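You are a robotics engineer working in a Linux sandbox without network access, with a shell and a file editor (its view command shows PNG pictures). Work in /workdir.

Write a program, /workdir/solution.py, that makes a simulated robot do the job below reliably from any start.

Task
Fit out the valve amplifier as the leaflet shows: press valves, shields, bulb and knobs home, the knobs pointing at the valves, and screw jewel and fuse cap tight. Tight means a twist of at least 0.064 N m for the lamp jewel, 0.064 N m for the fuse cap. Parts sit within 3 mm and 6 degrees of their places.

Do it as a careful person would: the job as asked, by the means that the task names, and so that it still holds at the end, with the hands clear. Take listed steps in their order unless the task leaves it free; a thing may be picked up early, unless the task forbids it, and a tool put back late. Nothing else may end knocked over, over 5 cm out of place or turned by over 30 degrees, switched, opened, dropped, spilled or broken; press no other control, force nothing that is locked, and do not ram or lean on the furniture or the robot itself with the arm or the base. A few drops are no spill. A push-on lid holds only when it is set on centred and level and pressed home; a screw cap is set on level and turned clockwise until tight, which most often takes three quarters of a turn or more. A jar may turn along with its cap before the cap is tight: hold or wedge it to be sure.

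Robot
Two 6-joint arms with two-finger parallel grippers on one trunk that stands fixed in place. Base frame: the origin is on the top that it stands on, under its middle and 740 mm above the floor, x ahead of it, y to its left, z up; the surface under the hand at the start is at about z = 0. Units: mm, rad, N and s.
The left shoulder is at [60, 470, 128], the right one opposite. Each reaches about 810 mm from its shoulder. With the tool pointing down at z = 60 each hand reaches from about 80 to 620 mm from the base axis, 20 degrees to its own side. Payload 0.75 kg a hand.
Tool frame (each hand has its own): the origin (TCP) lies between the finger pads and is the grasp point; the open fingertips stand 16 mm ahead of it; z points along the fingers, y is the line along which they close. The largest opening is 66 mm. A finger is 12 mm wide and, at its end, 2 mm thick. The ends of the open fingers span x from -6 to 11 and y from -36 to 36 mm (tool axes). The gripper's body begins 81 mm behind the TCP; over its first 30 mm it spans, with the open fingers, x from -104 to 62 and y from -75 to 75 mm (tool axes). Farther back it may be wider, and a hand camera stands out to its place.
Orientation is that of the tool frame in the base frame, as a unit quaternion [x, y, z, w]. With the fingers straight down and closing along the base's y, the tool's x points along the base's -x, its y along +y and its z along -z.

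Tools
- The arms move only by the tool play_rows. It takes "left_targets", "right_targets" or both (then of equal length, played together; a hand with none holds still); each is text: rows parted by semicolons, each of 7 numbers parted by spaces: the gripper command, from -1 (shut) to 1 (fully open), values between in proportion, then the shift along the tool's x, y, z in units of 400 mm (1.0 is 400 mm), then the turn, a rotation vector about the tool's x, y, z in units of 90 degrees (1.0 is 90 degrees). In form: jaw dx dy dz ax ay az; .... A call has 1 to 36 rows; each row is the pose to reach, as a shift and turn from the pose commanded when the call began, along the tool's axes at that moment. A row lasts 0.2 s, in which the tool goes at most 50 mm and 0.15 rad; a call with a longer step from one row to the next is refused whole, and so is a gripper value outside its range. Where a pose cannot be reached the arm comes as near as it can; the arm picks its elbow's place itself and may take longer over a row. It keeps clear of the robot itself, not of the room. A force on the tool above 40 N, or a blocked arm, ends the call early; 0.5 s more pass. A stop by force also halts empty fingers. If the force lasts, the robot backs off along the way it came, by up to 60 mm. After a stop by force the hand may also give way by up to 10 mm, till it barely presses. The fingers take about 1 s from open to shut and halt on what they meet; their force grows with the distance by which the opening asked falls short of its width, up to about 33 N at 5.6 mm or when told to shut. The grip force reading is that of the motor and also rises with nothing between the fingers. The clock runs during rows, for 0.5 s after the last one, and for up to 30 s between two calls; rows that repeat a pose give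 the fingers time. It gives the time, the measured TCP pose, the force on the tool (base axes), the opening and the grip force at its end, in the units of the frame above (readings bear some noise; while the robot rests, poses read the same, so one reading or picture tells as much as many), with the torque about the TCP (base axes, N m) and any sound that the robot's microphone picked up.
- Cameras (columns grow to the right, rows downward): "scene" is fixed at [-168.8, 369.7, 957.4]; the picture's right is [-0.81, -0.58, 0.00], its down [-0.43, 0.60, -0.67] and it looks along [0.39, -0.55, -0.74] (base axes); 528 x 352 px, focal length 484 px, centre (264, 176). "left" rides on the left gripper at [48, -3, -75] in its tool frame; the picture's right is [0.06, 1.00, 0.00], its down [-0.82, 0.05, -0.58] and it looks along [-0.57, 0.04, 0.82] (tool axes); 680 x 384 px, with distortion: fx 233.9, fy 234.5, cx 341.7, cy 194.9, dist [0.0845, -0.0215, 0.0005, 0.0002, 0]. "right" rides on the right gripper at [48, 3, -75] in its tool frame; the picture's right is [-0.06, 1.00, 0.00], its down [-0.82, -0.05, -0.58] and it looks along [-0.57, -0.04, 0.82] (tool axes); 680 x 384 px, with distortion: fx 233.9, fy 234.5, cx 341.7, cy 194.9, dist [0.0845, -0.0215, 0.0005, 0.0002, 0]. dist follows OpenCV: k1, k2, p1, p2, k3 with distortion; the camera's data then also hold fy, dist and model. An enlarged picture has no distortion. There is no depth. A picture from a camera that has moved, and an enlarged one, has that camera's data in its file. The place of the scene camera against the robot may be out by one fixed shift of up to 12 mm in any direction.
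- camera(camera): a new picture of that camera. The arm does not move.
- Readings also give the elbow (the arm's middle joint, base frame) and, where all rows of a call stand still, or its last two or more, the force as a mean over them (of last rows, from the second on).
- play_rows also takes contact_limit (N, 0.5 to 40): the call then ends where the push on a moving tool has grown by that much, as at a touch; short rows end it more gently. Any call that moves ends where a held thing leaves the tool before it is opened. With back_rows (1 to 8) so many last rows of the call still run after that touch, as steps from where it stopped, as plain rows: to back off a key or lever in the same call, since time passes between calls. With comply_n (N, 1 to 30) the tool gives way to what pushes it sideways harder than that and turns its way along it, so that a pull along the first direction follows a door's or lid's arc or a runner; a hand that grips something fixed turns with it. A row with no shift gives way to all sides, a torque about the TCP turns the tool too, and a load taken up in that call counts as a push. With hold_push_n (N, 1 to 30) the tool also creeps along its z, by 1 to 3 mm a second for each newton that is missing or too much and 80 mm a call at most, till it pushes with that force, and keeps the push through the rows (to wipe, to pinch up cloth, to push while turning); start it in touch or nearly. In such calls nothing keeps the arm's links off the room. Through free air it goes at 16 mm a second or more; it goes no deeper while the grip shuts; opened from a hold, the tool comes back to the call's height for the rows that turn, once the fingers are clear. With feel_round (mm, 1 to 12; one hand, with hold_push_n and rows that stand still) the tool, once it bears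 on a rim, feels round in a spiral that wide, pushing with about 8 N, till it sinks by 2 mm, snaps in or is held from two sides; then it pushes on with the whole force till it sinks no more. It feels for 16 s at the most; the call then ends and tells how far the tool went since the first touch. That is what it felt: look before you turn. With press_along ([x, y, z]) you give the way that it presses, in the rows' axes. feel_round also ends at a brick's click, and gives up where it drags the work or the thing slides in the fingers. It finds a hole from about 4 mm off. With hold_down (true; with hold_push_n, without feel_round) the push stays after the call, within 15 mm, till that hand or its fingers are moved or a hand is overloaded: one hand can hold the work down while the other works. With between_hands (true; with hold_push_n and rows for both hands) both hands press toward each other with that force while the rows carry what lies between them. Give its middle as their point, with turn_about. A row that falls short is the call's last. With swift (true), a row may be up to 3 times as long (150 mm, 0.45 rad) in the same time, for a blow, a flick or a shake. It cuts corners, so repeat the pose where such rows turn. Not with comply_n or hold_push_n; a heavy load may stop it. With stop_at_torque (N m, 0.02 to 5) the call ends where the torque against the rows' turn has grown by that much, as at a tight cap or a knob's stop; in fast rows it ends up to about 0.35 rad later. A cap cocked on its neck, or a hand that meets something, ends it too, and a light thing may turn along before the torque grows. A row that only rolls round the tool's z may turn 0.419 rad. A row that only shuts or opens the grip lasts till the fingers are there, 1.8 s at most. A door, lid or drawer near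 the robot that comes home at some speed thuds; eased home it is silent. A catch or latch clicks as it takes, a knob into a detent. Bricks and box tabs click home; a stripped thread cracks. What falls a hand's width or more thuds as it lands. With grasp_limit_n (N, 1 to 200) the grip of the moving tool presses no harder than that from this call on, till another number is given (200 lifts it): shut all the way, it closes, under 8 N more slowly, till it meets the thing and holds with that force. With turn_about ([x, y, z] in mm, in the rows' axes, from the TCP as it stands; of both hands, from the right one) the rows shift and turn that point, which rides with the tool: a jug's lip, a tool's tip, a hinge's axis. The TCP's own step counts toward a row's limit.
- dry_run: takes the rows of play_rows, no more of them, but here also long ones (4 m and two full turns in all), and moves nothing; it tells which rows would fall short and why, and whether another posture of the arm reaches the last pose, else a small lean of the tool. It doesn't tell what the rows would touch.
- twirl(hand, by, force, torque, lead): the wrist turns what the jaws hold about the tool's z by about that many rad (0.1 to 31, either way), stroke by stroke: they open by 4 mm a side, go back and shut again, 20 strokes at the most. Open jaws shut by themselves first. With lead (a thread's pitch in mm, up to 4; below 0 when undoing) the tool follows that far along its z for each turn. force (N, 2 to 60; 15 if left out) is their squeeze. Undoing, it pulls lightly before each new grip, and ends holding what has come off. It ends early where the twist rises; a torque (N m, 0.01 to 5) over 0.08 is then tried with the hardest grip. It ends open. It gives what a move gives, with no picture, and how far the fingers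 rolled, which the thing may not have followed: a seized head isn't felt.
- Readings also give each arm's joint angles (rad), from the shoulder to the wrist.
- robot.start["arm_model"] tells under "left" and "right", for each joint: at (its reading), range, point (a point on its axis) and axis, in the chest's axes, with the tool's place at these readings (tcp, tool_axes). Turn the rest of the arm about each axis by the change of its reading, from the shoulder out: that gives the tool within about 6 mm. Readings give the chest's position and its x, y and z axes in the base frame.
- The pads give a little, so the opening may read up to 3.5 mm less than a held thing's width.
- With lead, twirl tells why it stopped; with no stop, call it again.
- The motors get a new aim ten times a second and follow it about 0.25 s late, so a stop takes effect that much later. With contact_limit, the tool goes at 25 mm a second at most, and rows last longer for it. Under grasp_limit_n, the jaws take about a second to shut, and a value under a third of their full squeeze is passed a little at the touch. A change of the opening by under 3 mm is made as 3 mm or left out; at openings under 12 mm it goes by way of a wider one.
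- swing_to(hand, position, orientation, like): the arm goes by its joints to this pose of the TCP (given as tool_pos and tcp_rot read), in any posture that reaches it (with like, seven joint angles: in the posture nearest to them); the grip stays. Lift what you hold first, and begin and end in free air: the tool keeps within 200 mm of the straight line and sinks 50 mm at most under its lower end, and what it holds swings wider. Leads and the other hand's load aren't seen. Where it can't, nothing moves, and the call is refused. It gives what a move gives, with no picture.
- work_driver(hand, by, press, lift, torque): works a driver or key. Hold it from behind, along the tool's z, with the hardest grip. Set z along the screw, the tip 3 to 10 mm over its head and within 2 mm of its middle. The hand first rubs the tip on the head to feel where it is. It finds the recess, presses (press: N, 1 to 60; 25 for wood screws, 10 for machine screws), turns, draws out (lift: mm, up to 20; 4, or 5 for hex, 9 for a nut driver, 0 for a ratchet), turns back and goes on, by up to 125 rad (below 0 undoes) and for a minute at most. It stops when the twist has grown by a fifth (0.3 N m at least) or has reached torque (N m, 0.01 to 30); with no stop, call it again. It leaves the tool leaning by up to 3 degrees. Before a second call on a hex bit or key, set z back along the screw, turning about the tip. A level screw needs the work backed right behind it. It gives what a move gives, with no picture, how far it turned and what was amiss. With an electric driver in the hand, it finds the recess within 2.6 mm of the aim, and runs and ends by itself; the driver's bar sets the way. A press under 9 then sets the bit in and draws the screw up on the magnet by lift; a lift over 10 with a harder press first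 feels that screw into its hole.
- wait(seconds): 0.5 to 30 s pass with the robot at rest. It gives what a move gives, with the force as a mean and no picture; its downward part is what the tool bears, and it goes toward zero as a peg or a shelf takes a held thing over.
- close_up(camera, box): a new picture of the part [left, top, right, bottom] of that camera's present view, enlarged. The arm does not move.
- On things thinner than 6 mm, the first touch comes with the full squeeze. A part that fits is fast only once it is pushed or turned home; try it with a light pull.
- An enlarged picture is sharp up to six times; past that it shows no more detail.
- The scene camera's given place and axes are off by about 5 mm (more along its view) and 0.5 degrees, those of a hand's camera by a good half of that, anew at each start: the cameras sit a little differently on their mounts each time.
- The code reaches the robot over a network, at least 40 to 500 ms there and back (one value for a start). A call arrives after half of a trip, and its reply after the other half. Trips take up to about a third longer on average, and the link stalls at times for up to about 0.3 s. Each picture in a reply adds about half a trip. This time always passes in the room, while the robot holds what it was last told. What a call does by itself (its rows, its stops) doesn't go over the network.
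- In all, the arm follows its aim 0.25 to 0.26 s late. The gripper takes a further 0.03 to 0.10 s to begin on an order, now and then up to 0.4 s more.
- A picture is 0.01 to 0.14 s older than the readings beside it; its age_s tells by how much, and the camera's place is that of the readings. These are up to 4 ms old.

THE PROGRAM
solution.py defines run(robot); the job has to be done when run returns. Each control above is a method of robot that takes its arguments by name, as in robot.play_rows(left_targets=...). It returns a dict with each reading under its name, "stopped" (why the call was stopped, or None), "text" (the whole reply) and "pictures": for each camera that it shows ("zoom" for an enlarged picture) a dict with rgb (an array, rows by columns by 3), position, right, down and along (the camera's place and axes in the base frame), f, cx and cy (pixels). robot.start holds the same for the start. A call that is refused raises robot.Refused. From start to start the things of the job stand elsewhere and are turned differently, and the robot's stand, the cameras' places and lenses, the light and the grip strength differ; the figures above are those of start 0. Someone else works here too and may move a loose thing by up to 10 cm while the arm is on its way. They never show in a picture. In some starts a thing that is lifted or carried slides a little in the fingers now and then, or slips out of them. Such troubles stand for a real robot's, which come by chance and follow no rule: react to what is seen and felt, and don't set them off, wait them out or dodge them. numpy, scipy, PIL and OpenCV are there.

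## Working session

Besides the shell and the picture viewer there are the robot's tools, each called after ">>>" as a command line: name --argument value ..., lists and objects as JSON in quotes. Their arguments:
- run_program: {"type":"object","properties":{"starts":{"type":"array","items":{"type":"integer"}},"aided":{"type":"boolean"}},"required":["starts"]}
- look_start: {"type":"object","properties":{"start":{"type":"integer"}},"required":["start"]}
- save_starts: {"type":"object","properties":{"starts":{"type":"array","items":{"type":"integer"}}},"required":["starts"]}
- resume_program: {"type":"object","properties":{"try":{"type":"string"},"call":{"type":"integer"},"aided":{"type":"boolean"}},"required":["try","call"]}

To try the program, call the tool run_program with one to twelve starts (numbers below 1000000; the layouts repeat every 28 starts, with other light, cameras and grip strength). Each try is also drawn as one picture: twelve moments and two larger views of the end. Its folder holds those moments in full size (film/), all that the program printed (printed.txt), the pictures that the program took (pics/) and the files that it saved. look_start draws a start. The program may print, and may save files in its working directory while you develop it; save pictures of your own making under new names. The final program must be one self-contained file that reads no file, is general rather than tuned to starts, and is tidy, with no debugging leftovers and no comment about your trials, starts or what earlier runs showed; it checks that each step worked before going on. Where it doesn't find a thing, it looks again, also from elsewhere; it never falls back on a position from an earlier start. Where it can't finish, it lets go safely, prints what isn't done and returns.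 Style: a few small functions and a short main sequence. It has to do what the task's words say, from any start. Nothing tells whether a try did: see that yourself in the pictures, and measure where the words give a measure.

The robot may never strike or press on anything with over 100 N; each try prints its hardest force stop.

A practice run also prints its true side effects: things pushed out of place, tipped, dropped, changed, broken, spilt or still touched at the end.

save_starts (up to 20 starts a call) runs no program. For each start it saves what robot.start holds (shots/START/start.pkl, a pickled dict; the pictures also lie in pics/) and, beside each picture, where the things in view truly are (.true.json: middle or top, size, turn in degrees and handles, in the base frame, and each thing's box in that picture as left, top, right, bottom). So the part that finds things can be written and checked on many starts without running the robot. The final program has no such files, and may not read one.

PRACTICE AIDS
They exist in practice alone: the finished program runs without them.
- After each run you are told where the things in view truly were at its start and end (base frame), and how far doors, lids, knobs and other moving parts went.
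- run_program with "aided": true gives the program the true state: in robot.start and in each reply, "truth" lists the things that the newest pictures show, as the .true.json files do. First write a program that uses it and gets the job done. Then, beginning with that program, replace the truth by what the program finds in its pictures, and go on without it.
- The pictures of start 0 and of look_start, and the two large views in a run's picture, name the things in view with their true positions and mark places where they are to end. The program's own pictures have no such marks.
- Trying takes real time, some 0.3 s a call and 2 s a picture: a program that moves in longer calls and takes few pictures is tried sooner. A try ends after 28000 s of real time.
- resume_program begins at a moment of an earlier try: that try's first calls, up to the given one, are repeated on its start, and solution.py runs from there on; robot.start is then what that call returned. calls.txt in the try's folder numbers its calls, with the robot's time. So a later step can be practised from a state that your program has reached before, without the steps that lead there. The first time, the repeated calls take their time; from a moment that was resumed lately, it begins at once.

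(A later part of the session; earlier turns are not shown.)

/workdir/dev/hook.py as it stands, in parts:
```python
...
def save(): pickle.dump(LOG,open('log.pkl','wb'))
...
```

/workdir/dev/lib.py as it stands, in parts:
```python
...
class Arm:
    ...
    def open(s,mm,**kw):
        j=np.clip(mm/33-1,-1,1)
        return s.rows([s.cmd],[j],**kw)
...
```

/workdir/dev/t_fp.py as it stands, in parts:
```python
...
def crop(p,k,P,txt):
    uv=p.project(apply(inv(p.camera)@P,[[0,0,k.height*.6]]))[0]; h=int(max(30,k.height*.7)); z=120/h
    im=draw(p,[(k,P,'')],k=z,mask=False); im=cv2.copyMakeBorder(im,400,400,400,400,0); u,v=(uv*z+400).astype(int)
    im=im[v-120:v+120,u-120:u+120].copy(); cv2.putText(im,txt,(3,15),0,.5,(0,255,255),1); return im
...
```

```bash
cd /workdir; sed -n 820,1180p solution.py
```

```text
    if not spans:
        raise Trouble("there is no room to turn it")
    return max(spans)[1:]


# ---------------------------------------------------------------- finding and taking a part

def body(kind, pose):
    return apply(pose, np.r_[lathe((0, kind.radius / 2)), np.concatenate([points for points, _ in kind.solids])])


def look_for(arm, bench, lookout, kinds):
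    """Adds the missing parts of these kinds that show from a lookout to the bench."""
    kinds = sorted(filter(bench.missing, kinds), key=lambda kind: -kind.radius)
    if not kinds:
        return
    arm.travel(lookout)
    picture = arm.look_past_fingers((170, 0, 510, 192))
    for kind in kinds:
        for part in bench.loose + bench.fitted:
            picture.hide(apply(inv(picture.camera), body(*part)))
        found = sightings(picture, kind, kind.foot)[:bench.missing(kind)]
        bench.loose += [(kind, pose) for likeness, pose in found if likeness > 0.36]


def survey(arm, bench, first=0):
    """Finds the loose parts from their lookouts, and from beside these where some do not show."""
    bench.loose = []
    asides = [(0, 0, 0, 0, 0), (-50, 0, 0, 20, 0), (40, 0, 0, -20, 0), (0, 60, 0, 0, 0), (0, -60, 0, 0, 0),
              (-110, 0, 0, 30, 0)]
    for aside in asides[first:] + asides[:first]:
        for lookout in (OVER_BOARD, OVER_KNOBS, OVER_TRAY):
            look_for(arm, bench, np.add(lookout, aside), [kind for kind in KINDS if kind.lookout == lookout])


def overlook(arm, position):
    """A stance from which the camera has a good view of a place on the table."""
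    way = position - arm.shoulder()
    pitch = np.clip((norm(way[:2]) - 400) / 7, 0, 30)
    return np.r_[position[:2] - 2.5 * pitch * way[:2] / norm(way[:2]), CLEAR, heading(way), pitch]


def locate(arm, kind, pose, within):
    """Looks closely at a loose part and returns its pose."""
    picture = arm.look_at(kind, pose, within + 7)
    rough = search(picture, kind, pose, grid((within, 1), (within, 1), (0, 1)), range(-20, 21, 10), 0.7)[1]
    score, pose = best_match(picture, kind, (pose, rough), (2, 2, 0.1))
    if score < 0.5:
        raise Trouble("it is not where it was seen")
    return pose


def holds(arm, kind):
    return arm.jaw == -1 and arm.opening > kind.width - 3


def check_grip(arm, kind):
    if not holds(arm, kind) or arm.opening > kind.width + 3 and not kind.pointed:
        raise Trouble("it is not rightly between the fingers")


@dataclass
class Held:
    """A part in the hand."""
    kind: Kind
    pose: np.ndarray    # in the tool frame
    yaw: float          # of the hand when it fits the part
    source: np.ndarray  # the part's pose before it was taken
    grasp: np.ndarray   # the stance that took it
    askew: bool         # whether it has to be put down and taken anew


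def take(arm, bench, kind, place):
    """Picks up the part of this kind that is easiest to get at."""
    stock = [part for part in bench.loose if part[0] is kind]
    if not stock:
        raise Trouble("it was not found")
    part = max(stock, key=lambda part: sum(way[0] for way in plan(arm, bench, *part, place)))
    arm.travel(overlook(arm, part[1][:3, 3]))
    pose = locate(arm, kind, part[1], 10)
    (_, room, grasp), (_, room_there, put) = plan(arm, bench, kind, pose, place)
    cramped = kind.pointed and min(room, room_there) < 1
    if cramped:
        _, room, grasp = any_hold(arm, bench, kind, pose)
    if room < 0:
        raise Trouble("there is no room for the hand")
    bench.tried.append(grasp)
    arm.grip(kind.span if cramped else kind.gape)
    arm.travel(grasp)
    over = kind.height - kind.grasp + 10
    arm.lower(grasp, over + 12, over)
    pose = locate(arm, kind, pose, 3)
    grasp = np.r_[pose[:2, 3], grasp[2:]]
    arm.lower(grasp, over - 5, over / 3, 0)
    if norm((arm.stance() - grasp)[:3]) > 6:
        raise Trouble("the hand does not get down to it")
    arm.grip(0)
    check_grip(arm, kind)
    foot = apply(inv(arm.tool(arm.joints)), pose[:3, 3]) * (1, 0, 1)
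    flipped = kind.pointed and abs(wrap(heading(pose[:3, 0]) - grasp[3])) > 90
    in_hand = pose_of((0, np.radians(arm.stance()[4] - 180), 0), foot) @ upright((0, 0, 0), 180 * flipped)
    bench.loose = [other for other in bench.loose if other is not part]
    arm.move(raised(grasp, 10), step=4)
    arm.move(raised(grasp, 35), step=10)
    askew = cramped or kind.pointed and arm.opening > kind.width + 2.5
    return Held(kind, in_hand, put[3], pose, grasp, askew)


# ---------------------------------------------------------------- fitting a part

def seat_at(arm, held, position, yaw):
    """Works at the held part's foot, and returns the stance that has it upright at a position."""
    tool = upright(position, 0 if held.kind.pointed else yaw) @ inv(held.pose)
    arm.work_at(held.pose[:3, 3], np.arcsin(tool[2, 1]))
    return arm.unwound(stance_of(tool, arm.tip))


def look_in_hand(arm, held):
    """Finds how far a knob has slid across the fingers, or a tall part has swivelled between them."""
    kind = held.kind
    picture = arm.look_at(kind, arm.tool(arm.joints) @ held.pose, 25)
    tool = picture.camera @ inv(arm.mount)
    pose = tool @ held.pose
    if kind.pointed:
        guess = search(picture, kind, pose, grid((8, 1), (0, 1), (0, 1)), [0], 0.7)[1]
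        pose = refine(picture, kind, guess, (1.5, 0.7, 0.3))[1]
    else:
        tilts, slides = np.radians(grid((6 * kind.bulged, 3), (21, 3))), grid((1, 1), (1, 1), (4.5, 1.5))
        rough = [search(picture, kind, pose @ kind.swivel(*tilt), slides, [0], 0.8) for tilt in tilts]
        guesses = [pose] + [guess for _, guess in sorted(rough, key=score_of)[-10:]]
        pose = best_match(picture, kind, guesses, (0.7, 0.7, 1.2), 0.1)[1]
    held.pose = inv(tool) @ pose


def line_up(arm, held, place, missed):
    """Brings the held part over its place. Returns the stance that has it home."""
    kind = held.kind
    check_grip(arm, kind)
    seat = seat_at(arm, held, (*place, kind.home), held.yaw)
    arm.travel(seat)
    check_grip(arm, kind)
    arm.lower(seat, kind.depth + 35, kind.depth + 20)
    check_grip(arm, kind)
    if kind.pointed or kind.bulged or kind.tall and missed:
        look_in_hand(arm, held)
    seat = seat_at(arm, held, (*place, kind.home), held.yaw)
    if abs(seat[4] - held.grasp[4]) > 12 or seat[4] > MOST_PITCH + 5:
        raise Trouble("it has swivelled in the fingers")
    return seat


def bear_down(arm, load, most):
    """Pushes a little harder than the load, and straight down."""
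    lead = min(arm.stance()[2] - 2 - arm.goal[2], 0)
    arm.move(raised(arm.goal, lead), step=2, push=min(max(load + 3, arm.push + 1.5), most))


def lead_in(arm, kind, seat, missed):
    """Lowers the part gently. Returns the force that the arm reads in free air, or None if the part meets a rim."""
    arm.lower(seat, kind.depth + 13, kind.depth + 8, kind.depth + 3)
    free = arm.force
    if missed and kind.fixing == "snap" and not kind.tall:
        arm.feel()
        arm.move(np.r_[arm.goal[:3], seat[3:]])
        return free if norm(arm.goal[:3] - seat[:3]) < 6 else None
    for _ in range(30):
        load, sunk = arm.force - free, seat[2] + kind.depth - arm.stance()[2]
        most = 5 + kind.drag * (1 if sunk > 1 else 0.45)
        if arm.snapped() or sunk > min(0.4 * kind.depth, 8):
            return free
        if load > most or arm.stopped:
            return None
        if load > 3 and kind.tall:
            bear_down(arm, load, most + 3)
        else:
            arm.move(raised(arm.goal, -1.5))
    return None


def press(arm, level, free, most):
    """Goes on down to this level, pushing harder as it resists, until there is a snap or most newtons."""
    for _ in range(30):
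        load = arm.force - free
        if arm.snapped() or load > most - 2 or arm.stance()[2] < level - 7:
            return
        if load > 3 and most > 10:
            bear_down(arm, load, most)
        else:
            arm.move(raised(arm.goal, -10 if arm.goal[2] > level + 22 else -3 if most > 10 else -1.5), step=3)
        if arm.stopped:
            return


def set_in(arm, held, place):
    """Brings the part into its place, trying round about where it meets a rim. Returns the stance of that place."""
    kind = held.kind
    asides = [(0, 0), (0, 0), (1.5, 0), (-1.5, 0), (0, 1.5), (0, -1.5), (3, 0), (-3, 0)]
    for misses, (forward, left) in enumerate(asides):
        seat = line_up(arm, held, place, misses > 0)
        seat[:3] += apply(upright((0, 0, 0), seat[3]), (forward, left, 0))
        free = lead_in(arm, kind, seat, misses > 0)
        if free is not None:
            press(arm, seat[2], free, kind.force)
            off = arm.stance() - seat
            slid = off[2] < -5 and norm(off[:2]) < 2.5
            if arm.snapped() or slid or kind.fixing != "snap" and off[2] < 4:
                return seat
        arm.move(raised(arm.goal, seat[2] + kind.depth + 10 - arm.goal[2]), step=5)
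    raise Trouble("it does not go into its place")


def straighten(arm, held, place):
    """Rocks a valve upright in its socket, by bringing the point between the pads over the socket's middle."""
    arm.move(arm.goal)
    arm.work_at(apply(held.pose, (0, 0, held.kind.grasp)), arm.roll)
    arm.lower(np.r_[place, arm.stance()[2], arm.goal[3:]], 0, 0, 0)


def let_go(arm, kind):
    """Eases off, opens the fingers and lifts them clear of the part."""
    if arm.push:
        arm.move(arm.goal)
    if arm.jaw == -1:
        arm.grip(max(kind.width, arm.opening) + 9)
    arm.work_at(PADS)
    arm.move(raised(arm.goal, kind.height - kind.grasp + 20), step=8)


def press_top(arm, kind, seat):
    """Presses the part that stands in its place home with the fingertips."""
    top = np.r_[seat[:2], kind.home + kind.height, seat[3], min(seat[4], 10)]
    arm.travel(top)
    arm.grip(kind.hole)
    arm.work_at(FINGERTIPS)
    arm.lower(top, 30, 20, 14, 9)
    press(arm, top[2], arm.force, 32)
    arm.move(raised(top, 20), step=5)
    arm.work_at(PADS)


def snug(arm):
    """Turns slowly on to the thread's end, since the hand springs back after a stop and eases it."""
    for _ in range(5):
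        arm.move(arm.goal - (0, 0, 0, 3, 0))
        if arm.twist > 0.28:
            return


def screw(arm, bench, kind, seat):
    """Turns the part clockwise, stroke by stroke, until two strokes running are stopped by its twist."""
    first, last = sweep(arm, bench, kind, seat[:2], seat[4])
    tip, top, stops = arm.tip, arm.stance()[2], 0
    for stroke in range(22):
        start = np.r_[seat[:2], top - min(0.3 * stroke, 2.5), first, seat[4]]
        arm.move(np.r_[start[:3], last, start[4]], push=2, stop_at_torque=0.13)
        stops = stops + 1 if arm.stopped else 0
        if stops == 2:
            snug(arm)
            return
        if stops:
            let_go(arm, kind)
            arm.work_at(tip)
            arm.travel(start)
            arm.lower(start, 35, 20, 10, 0)
        else:
            arm.grip(kind.width + 7)
            arm.move(start)
        arm.grip(0)
        check_grip(arm, kind)
    raise Trouble("it does not come tight")


def check_pointer(arm, held, place):
    """Looks at a fitted knob, and takes hold of it again if it points amiss."""
    kind, home = held.kind, (*place, held.kind.home)
    guesses = [upright(home, turn) for turn in (-8, 0, 8)]
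    score, pose = best_match(arm.look_at(kind, upright(home), 9), kind, guesses, (1, 1, 0.1))
    if score > 1 and abs(heading(pose[:3, 0])) > 5:
        seat = seat_at(arm, held, home, held.yaw)
        arm.travel(seat)
        arm.lower(seat, 35, 20, 10, 0)
        arm.grip(0)
        raise Trouble("it does not point at the valves")


def put_down(arm, held, position):
    """Stands the held part at a position, or on whatever stops it on the way down."""
    seat = seat_at(arm, held, position, held.grasp[3])
    seat[3] = held.grasp[3]
    arm.travel(seat)
    with suppress(Trouble):
        arm.lower(seat, 40, 28, 20)
        press(arm, seat[2], arm.force, 7)
    let_go(arm, held.kind)


def install(arm, bench, held, place):
    """Puts the held part in its place and makes it fast."""
    kind, arm.sounds = held.kind, []
    if held.askew:
        raise Trouble("it is not square in the fingers")
    seat = set_in(arm, held, place)
    if kind.fixing == "screw":
        screw(arm, bench, kind, seat)
    if kind.bulged and arm.snapped():
        straighten(arm, held, place)
    let_go(arm, kind)
    if kind.fixing == "snap" and not arm.snapped():
        press_top(arm, kind, seat)
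        if not arm.snapped():
            raise Trouble("it does not snap home")
    if kind.pointed:
        check_pointer(arm, held, place)


def free_hand(arm, bench, kind, held):
    """Leaves the hand empty and high, whatever it was doing."""
    arm.adrift = True
    if held and holds(arm, kind):
        put_down(arm, held, free_spot(arm, bench, kind, *held.grasp[3:]) if kind.pointed else held.source[:3, 3])
    else:
        let_go(arm, kind)
    arm.travel(arm.goal)


def fit_part(arm, bench, kind, place):
    """Fits one part. After a mishap it looks over the bench again and starts anew."""
    for attempt in range(5):
        held = None
        try:
            held = take(arm, bench, kind, place)
            install(arm, bench, held, place)
            bench.fitted.append((kind, upright((*place, kind.home))))
            return
        except (Trouble, arm.robot.Refused) as trouble:
            print(f"{kind.name}: {trouble}")
            free_hand(arm, bench, kind, held)
            if attempt == 4:
                raise
            survey(arm, bench, attempt)


def run(robot):
    arm, bench = Arm(robot), Bench()
    try:
        calibrate(arm)
        survey(arm, bench)
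        for kind in KINDS:
            for place in kind.places:
                fit_part(arm, bench, kind, place)
        arm.travel((-120, 0, 170, 0, 20))
    except (Trouble, robot.Refused) as trouble:
        left = ", ".join(f"{bench.wanted(kind)} x {kind.name}" for kind in KINDS if bench.wanted(kind))
        print(f"Stopped because {trouble}. Not fitted: {left}.")
```

```bash
cd /workdir; ls runs/052_start4159/pics | grep png | tr '\n' ' '; echo; grep -n -i -E "camera|close_up|twirl" runs/052_start4159/calls.txt | cut -c1-140 | sed -n 1,140p
```

```text
000_left.png 000_right.png 000_scene.png 003_right.png 006_right.png 008_right.png 012_right.png 014_right.png 017_right.png 019_right.png 022_right.png 024_right.png 027_right.png 031_zoom.png 034_zoom.png 037_zoom.png 040_zoom.png 046_zoom.png 077_zoom.png 083_zoom.png 113_zoom.png 118_zoom.png 147_zoom.png 153_zoom.png 194_zoom.png 199_zoom.png 241_zoom.png 246_zoom.png 290_zoom.png 295_zoom.png 327_zoom.png 332_zoom.png 363_zoom.png 368_zoom.png 380_zoom.png 404_zoom.png 409_zoom.png 438_zoom.png 443_zoom.png 524_zoom.png 529_zoom.png 563_zoom.png 568_zoom.png 574_zoom.png 576_zoom.png 579_zoom.png 584_zoom.png 666_zoom.png 671_zoom.png 682_zoom.png 699_zoom.png 702_zoom.png 708_zoom.png 719_zoom.png 735_zoom.png 738_zoom.png 743_zoom.png 754_zoom.png 772_zoom.png 775_zoom.png 780_zoom.png 791_zoom.png 807_zoom.png 811_zoom.png 816_zoom.png 827_zoom.png 843_zoom.png 
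3:3 4.0 s camera
5:5 5.5 s camera
7:7 7.0 s camera
10:10 11.3 s camera
12:12 16.0 s camera
14:14 20.2 s camera
16:16 24.9 s camera
18:18 28.4 s camera
20:20 32.3 s camera
22:22 35.0 s camera
25:25 40.5 s close_up
27:27 51.8 s close_up
29:29 85.9 s close_up
31:31 95.1 s close_up
36:36 102.0 s close_up
63:63 134.0 s close_up
68:68 141.2 s close_up
94:94 171.4 s close_up
99:99 178.4 s close_up
125:125 212.3 s close_up
130:130 218.0 s close_up
168:168 261.7 s close_up
173:173 268.1 s close_up
212:212 310.8 s close_up
217:217 317.4 s close_up
258:258 362.5 s close_up
263:263 369.6 s close_up
293:293 404.4 s close_up
298:298 410.4 s close_up
327:327 444.8 s close_up
332:332 450.9 s close_up
343:343 465.3 s close_up
366:366 489.1 s close_up
371:371 495.8 s close_up
399:399 524.8 s close_up
404:404 531.9 s close_up
480:480 688.9 s close_up
485:485 695.2 s close_up
518:518 727.2 s close_up
523:523 734.0 s close_up
529:529 743.0 s close_up
531:531 748.1 s close_up
533:533 769.3 s close_up
538:538 775.9 s close_up
616:616 926.9 s close_up
621:621 932.9 s close_up
632:632 945.4 s close_up
649:649 959.0 s close_up
652:652 965.1 s close_up
657:657 971.6 s close_up
668:668 984.7 s close_up
684:684 997.5 s close_up
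687:687 1002.7 s close_up
692:692 1009.6 s close_up
703:703 1021.8 s close_up
720:720 1035.9 s close_up
723:723 1040.8 s close_up
728:728 1048.5 s close_up
739:739 1060.2 s close_up
755:755 1073.5 s close_up
758:758 1078.0 s close_up
763:763 1087.2 s close_up
774:774 1099.8 s close_up
790:790 1114.0 s close_up
```

```bash
cd /workdir; python - <<'E'
from PIL import Image, ImageDraw
d='runs/052_start4159/pics/'
names=['031_zoom','524_zoom','529_zoom','563_zoom','568_zoom','574_zoom','579_zoom','584_zoom']
W,H=640,362
im=Image.new('RGB',(W*2,H*4))
for i,n in enumerate(names):
    p=Image.open(d+n+'.png').convert('RGB').resize((W,H))
    ImageDraw.Draw(p).text((5,5),n,fill=(255,255,0))
    im.paste(p,((i%2)*W,(i//2)*H))
im.save('/tmp/r4159.png')
E
ls runs/052_start4070/pics | grep png | tr '\n' ' '; echo; grep -n -i -E "close_up" runs/052_start4070/calls.txt | cut -c1-140 | tail -32
```

```text
000_left.png 000_right.png 000_scene.png 003_right.png 006_right.png 008_right.png 012_right.png 015_right.png 017_right.png 020_right.png 022_right.png 025_right.png 027_right.png 031_zoom.png 034_zoom.png 037_zoom.png 040_zoom.png 046_zoom.png 077_zoom.png 083_zoom.png 112_zoom.png 118_zoom.png 146_zoom.png 152_zoom.png 195_zoom.png 200_zoom.png 239_zoom.png 244_zoom.png 284_zoom.png 289_zoom.png 320_zoom.png 325_zoom.png 355_zoom.png 361_zoom.png 372_zoom.png 397_zoom.png 403_zoom.png 432_zoom.png 437_zoom.png 518_zoom.png 523_zoom.png 557_zoom.png 562_zoom.png 644_zoom.png 649_zoom.png 660_zoom.png 676_zoom.png 679_zoom.png 685_zoom.png 696_zoom.png 711_zoom.png 714_zoom.png 719_zoom.png 726_zoom.png 728_zoom.png 733_zoom.png 744_zoom.png 761_zoom.png 764_zoom.png 769_zoom.png 780_zoom.png 796_zoom.png 799_zoom.png 805_zoom.png 816_zoom.png 831_zoom.png 
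334:334 548.1 s close_up
358:358 579.2 s close_up
363:363 587.2 s close_up
391:391 624.4 s close_up
396:396 632.7 s close_up
472:472 812.8 s close_up
477:477 820.6 s close_up
510:510 861.7 s close_up
515:515 870.9 s close_up
593:593 1048.9 s close_up
598:598 1056.6 s close_up
609:609 1073.5 s close_up
625:625 1091.7 s close_up
628:628 1098.0 s close_up
633:633 1106.1 s close_up
644:644 1121.7 s close_up
659:659 1138.6 s close_up
662:662 1144.8 s close_up
667:667 1153.2 s close_up
673:673 1161.7 s close_up
675:675 1187.3 s close_up
680:680 1196.3 s close_up
691:691 1211.2 s close_up
707:707 1229.0 s close_up
710:710 1234.8 s close_up
715:715 1243.6 s close_up
726:726 1258.5 s close_up
742:742 1276.5 s close_up
745:745 1281.9 s close_up
750:750 1293.4 s close_up
761:761 1309.4 s close_up
776:776 1326.7 s close_up
```

View /tmp/r4159.png

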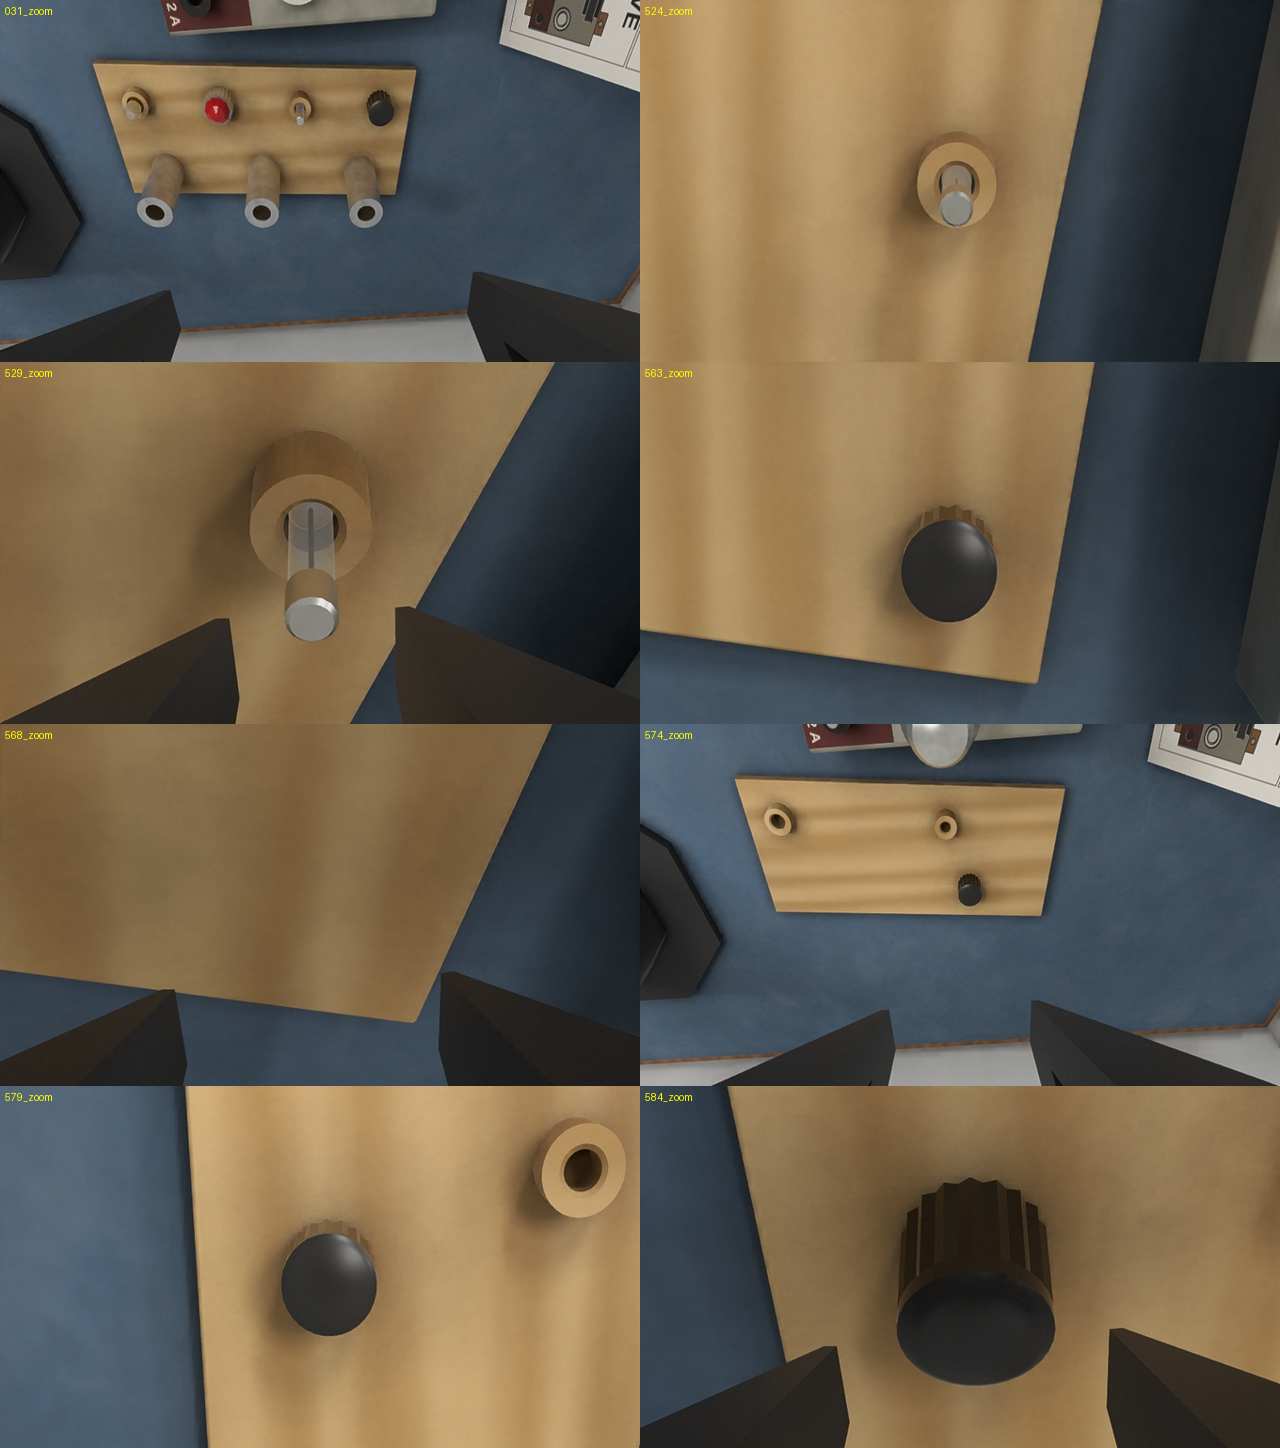

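```bash
cd /workdir; python - <<'E'
from PIL import Image, ImageDraw
d='runs/052_start4070/pics/'
names=['034_zoom','714_zoom','719_zoom','726_zoom','728_zoom','733_zoom']
W,H=640,362
im=Image.new('RGB',(W*2,H*3))
for i,n in enumerate(names):
    p=Image.open(d+n+'.png').convert('RGB').resize((W,H))
    ImageDraw.Draw(p).text((5,5),n,fill=(255,255,0))
    im.paste(p,((i%2)*W,(i//2)*H))
im.save('/tmp/r4070.png')
# the end views of all twelve tries
import glob
runs=sorted(glob.glob('runs/052_start*'))
im=Image.new('RGB',(3*600,4*400))
for i,r in enumerate(runs):
    p=Image.open(r+'/film.png').convert('RGB').crop((20,600,620,1000))
    ImageDraw.Draw(p).text((5,5),r[-4:],fill=(255,0,0))
    im.paste(p,((i%3)*600,(i//3)*400))
im.save('/tmp/ends052.png')
E
ls runs/052_start4012/film; for r in runs/052_start*; do cmp $r/solution.py solution.py && echo -n "$r same: "; cat $r/printed.txt | tr '\n' ' '; echo; done
```

```text
00_0s.png
01_44s.png
02_118s.png
03_165s.png
04_228s.png
05_320s.png
06_396s.png
07_544s.png
08_748s.png
09_922s.png
10_1083s.png
11_1217s.png
runs/052_start4012 same: 
runs/052_start4041 same: 
runs/052_start4070 same: knob: it is not where it was seen 
runs/052_start4099 same: 
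runs/052_start4129 same: 
runs/052_start4159 same: fuse cap: it is not where it was seen 
runs/052_start4188 same: 
runs/052_start4217 same: 
runs/052_start4246 same: 
runs/052_start4275 same: 
runs/052_start4304 same: 
runs/052_start4333 same: 
```

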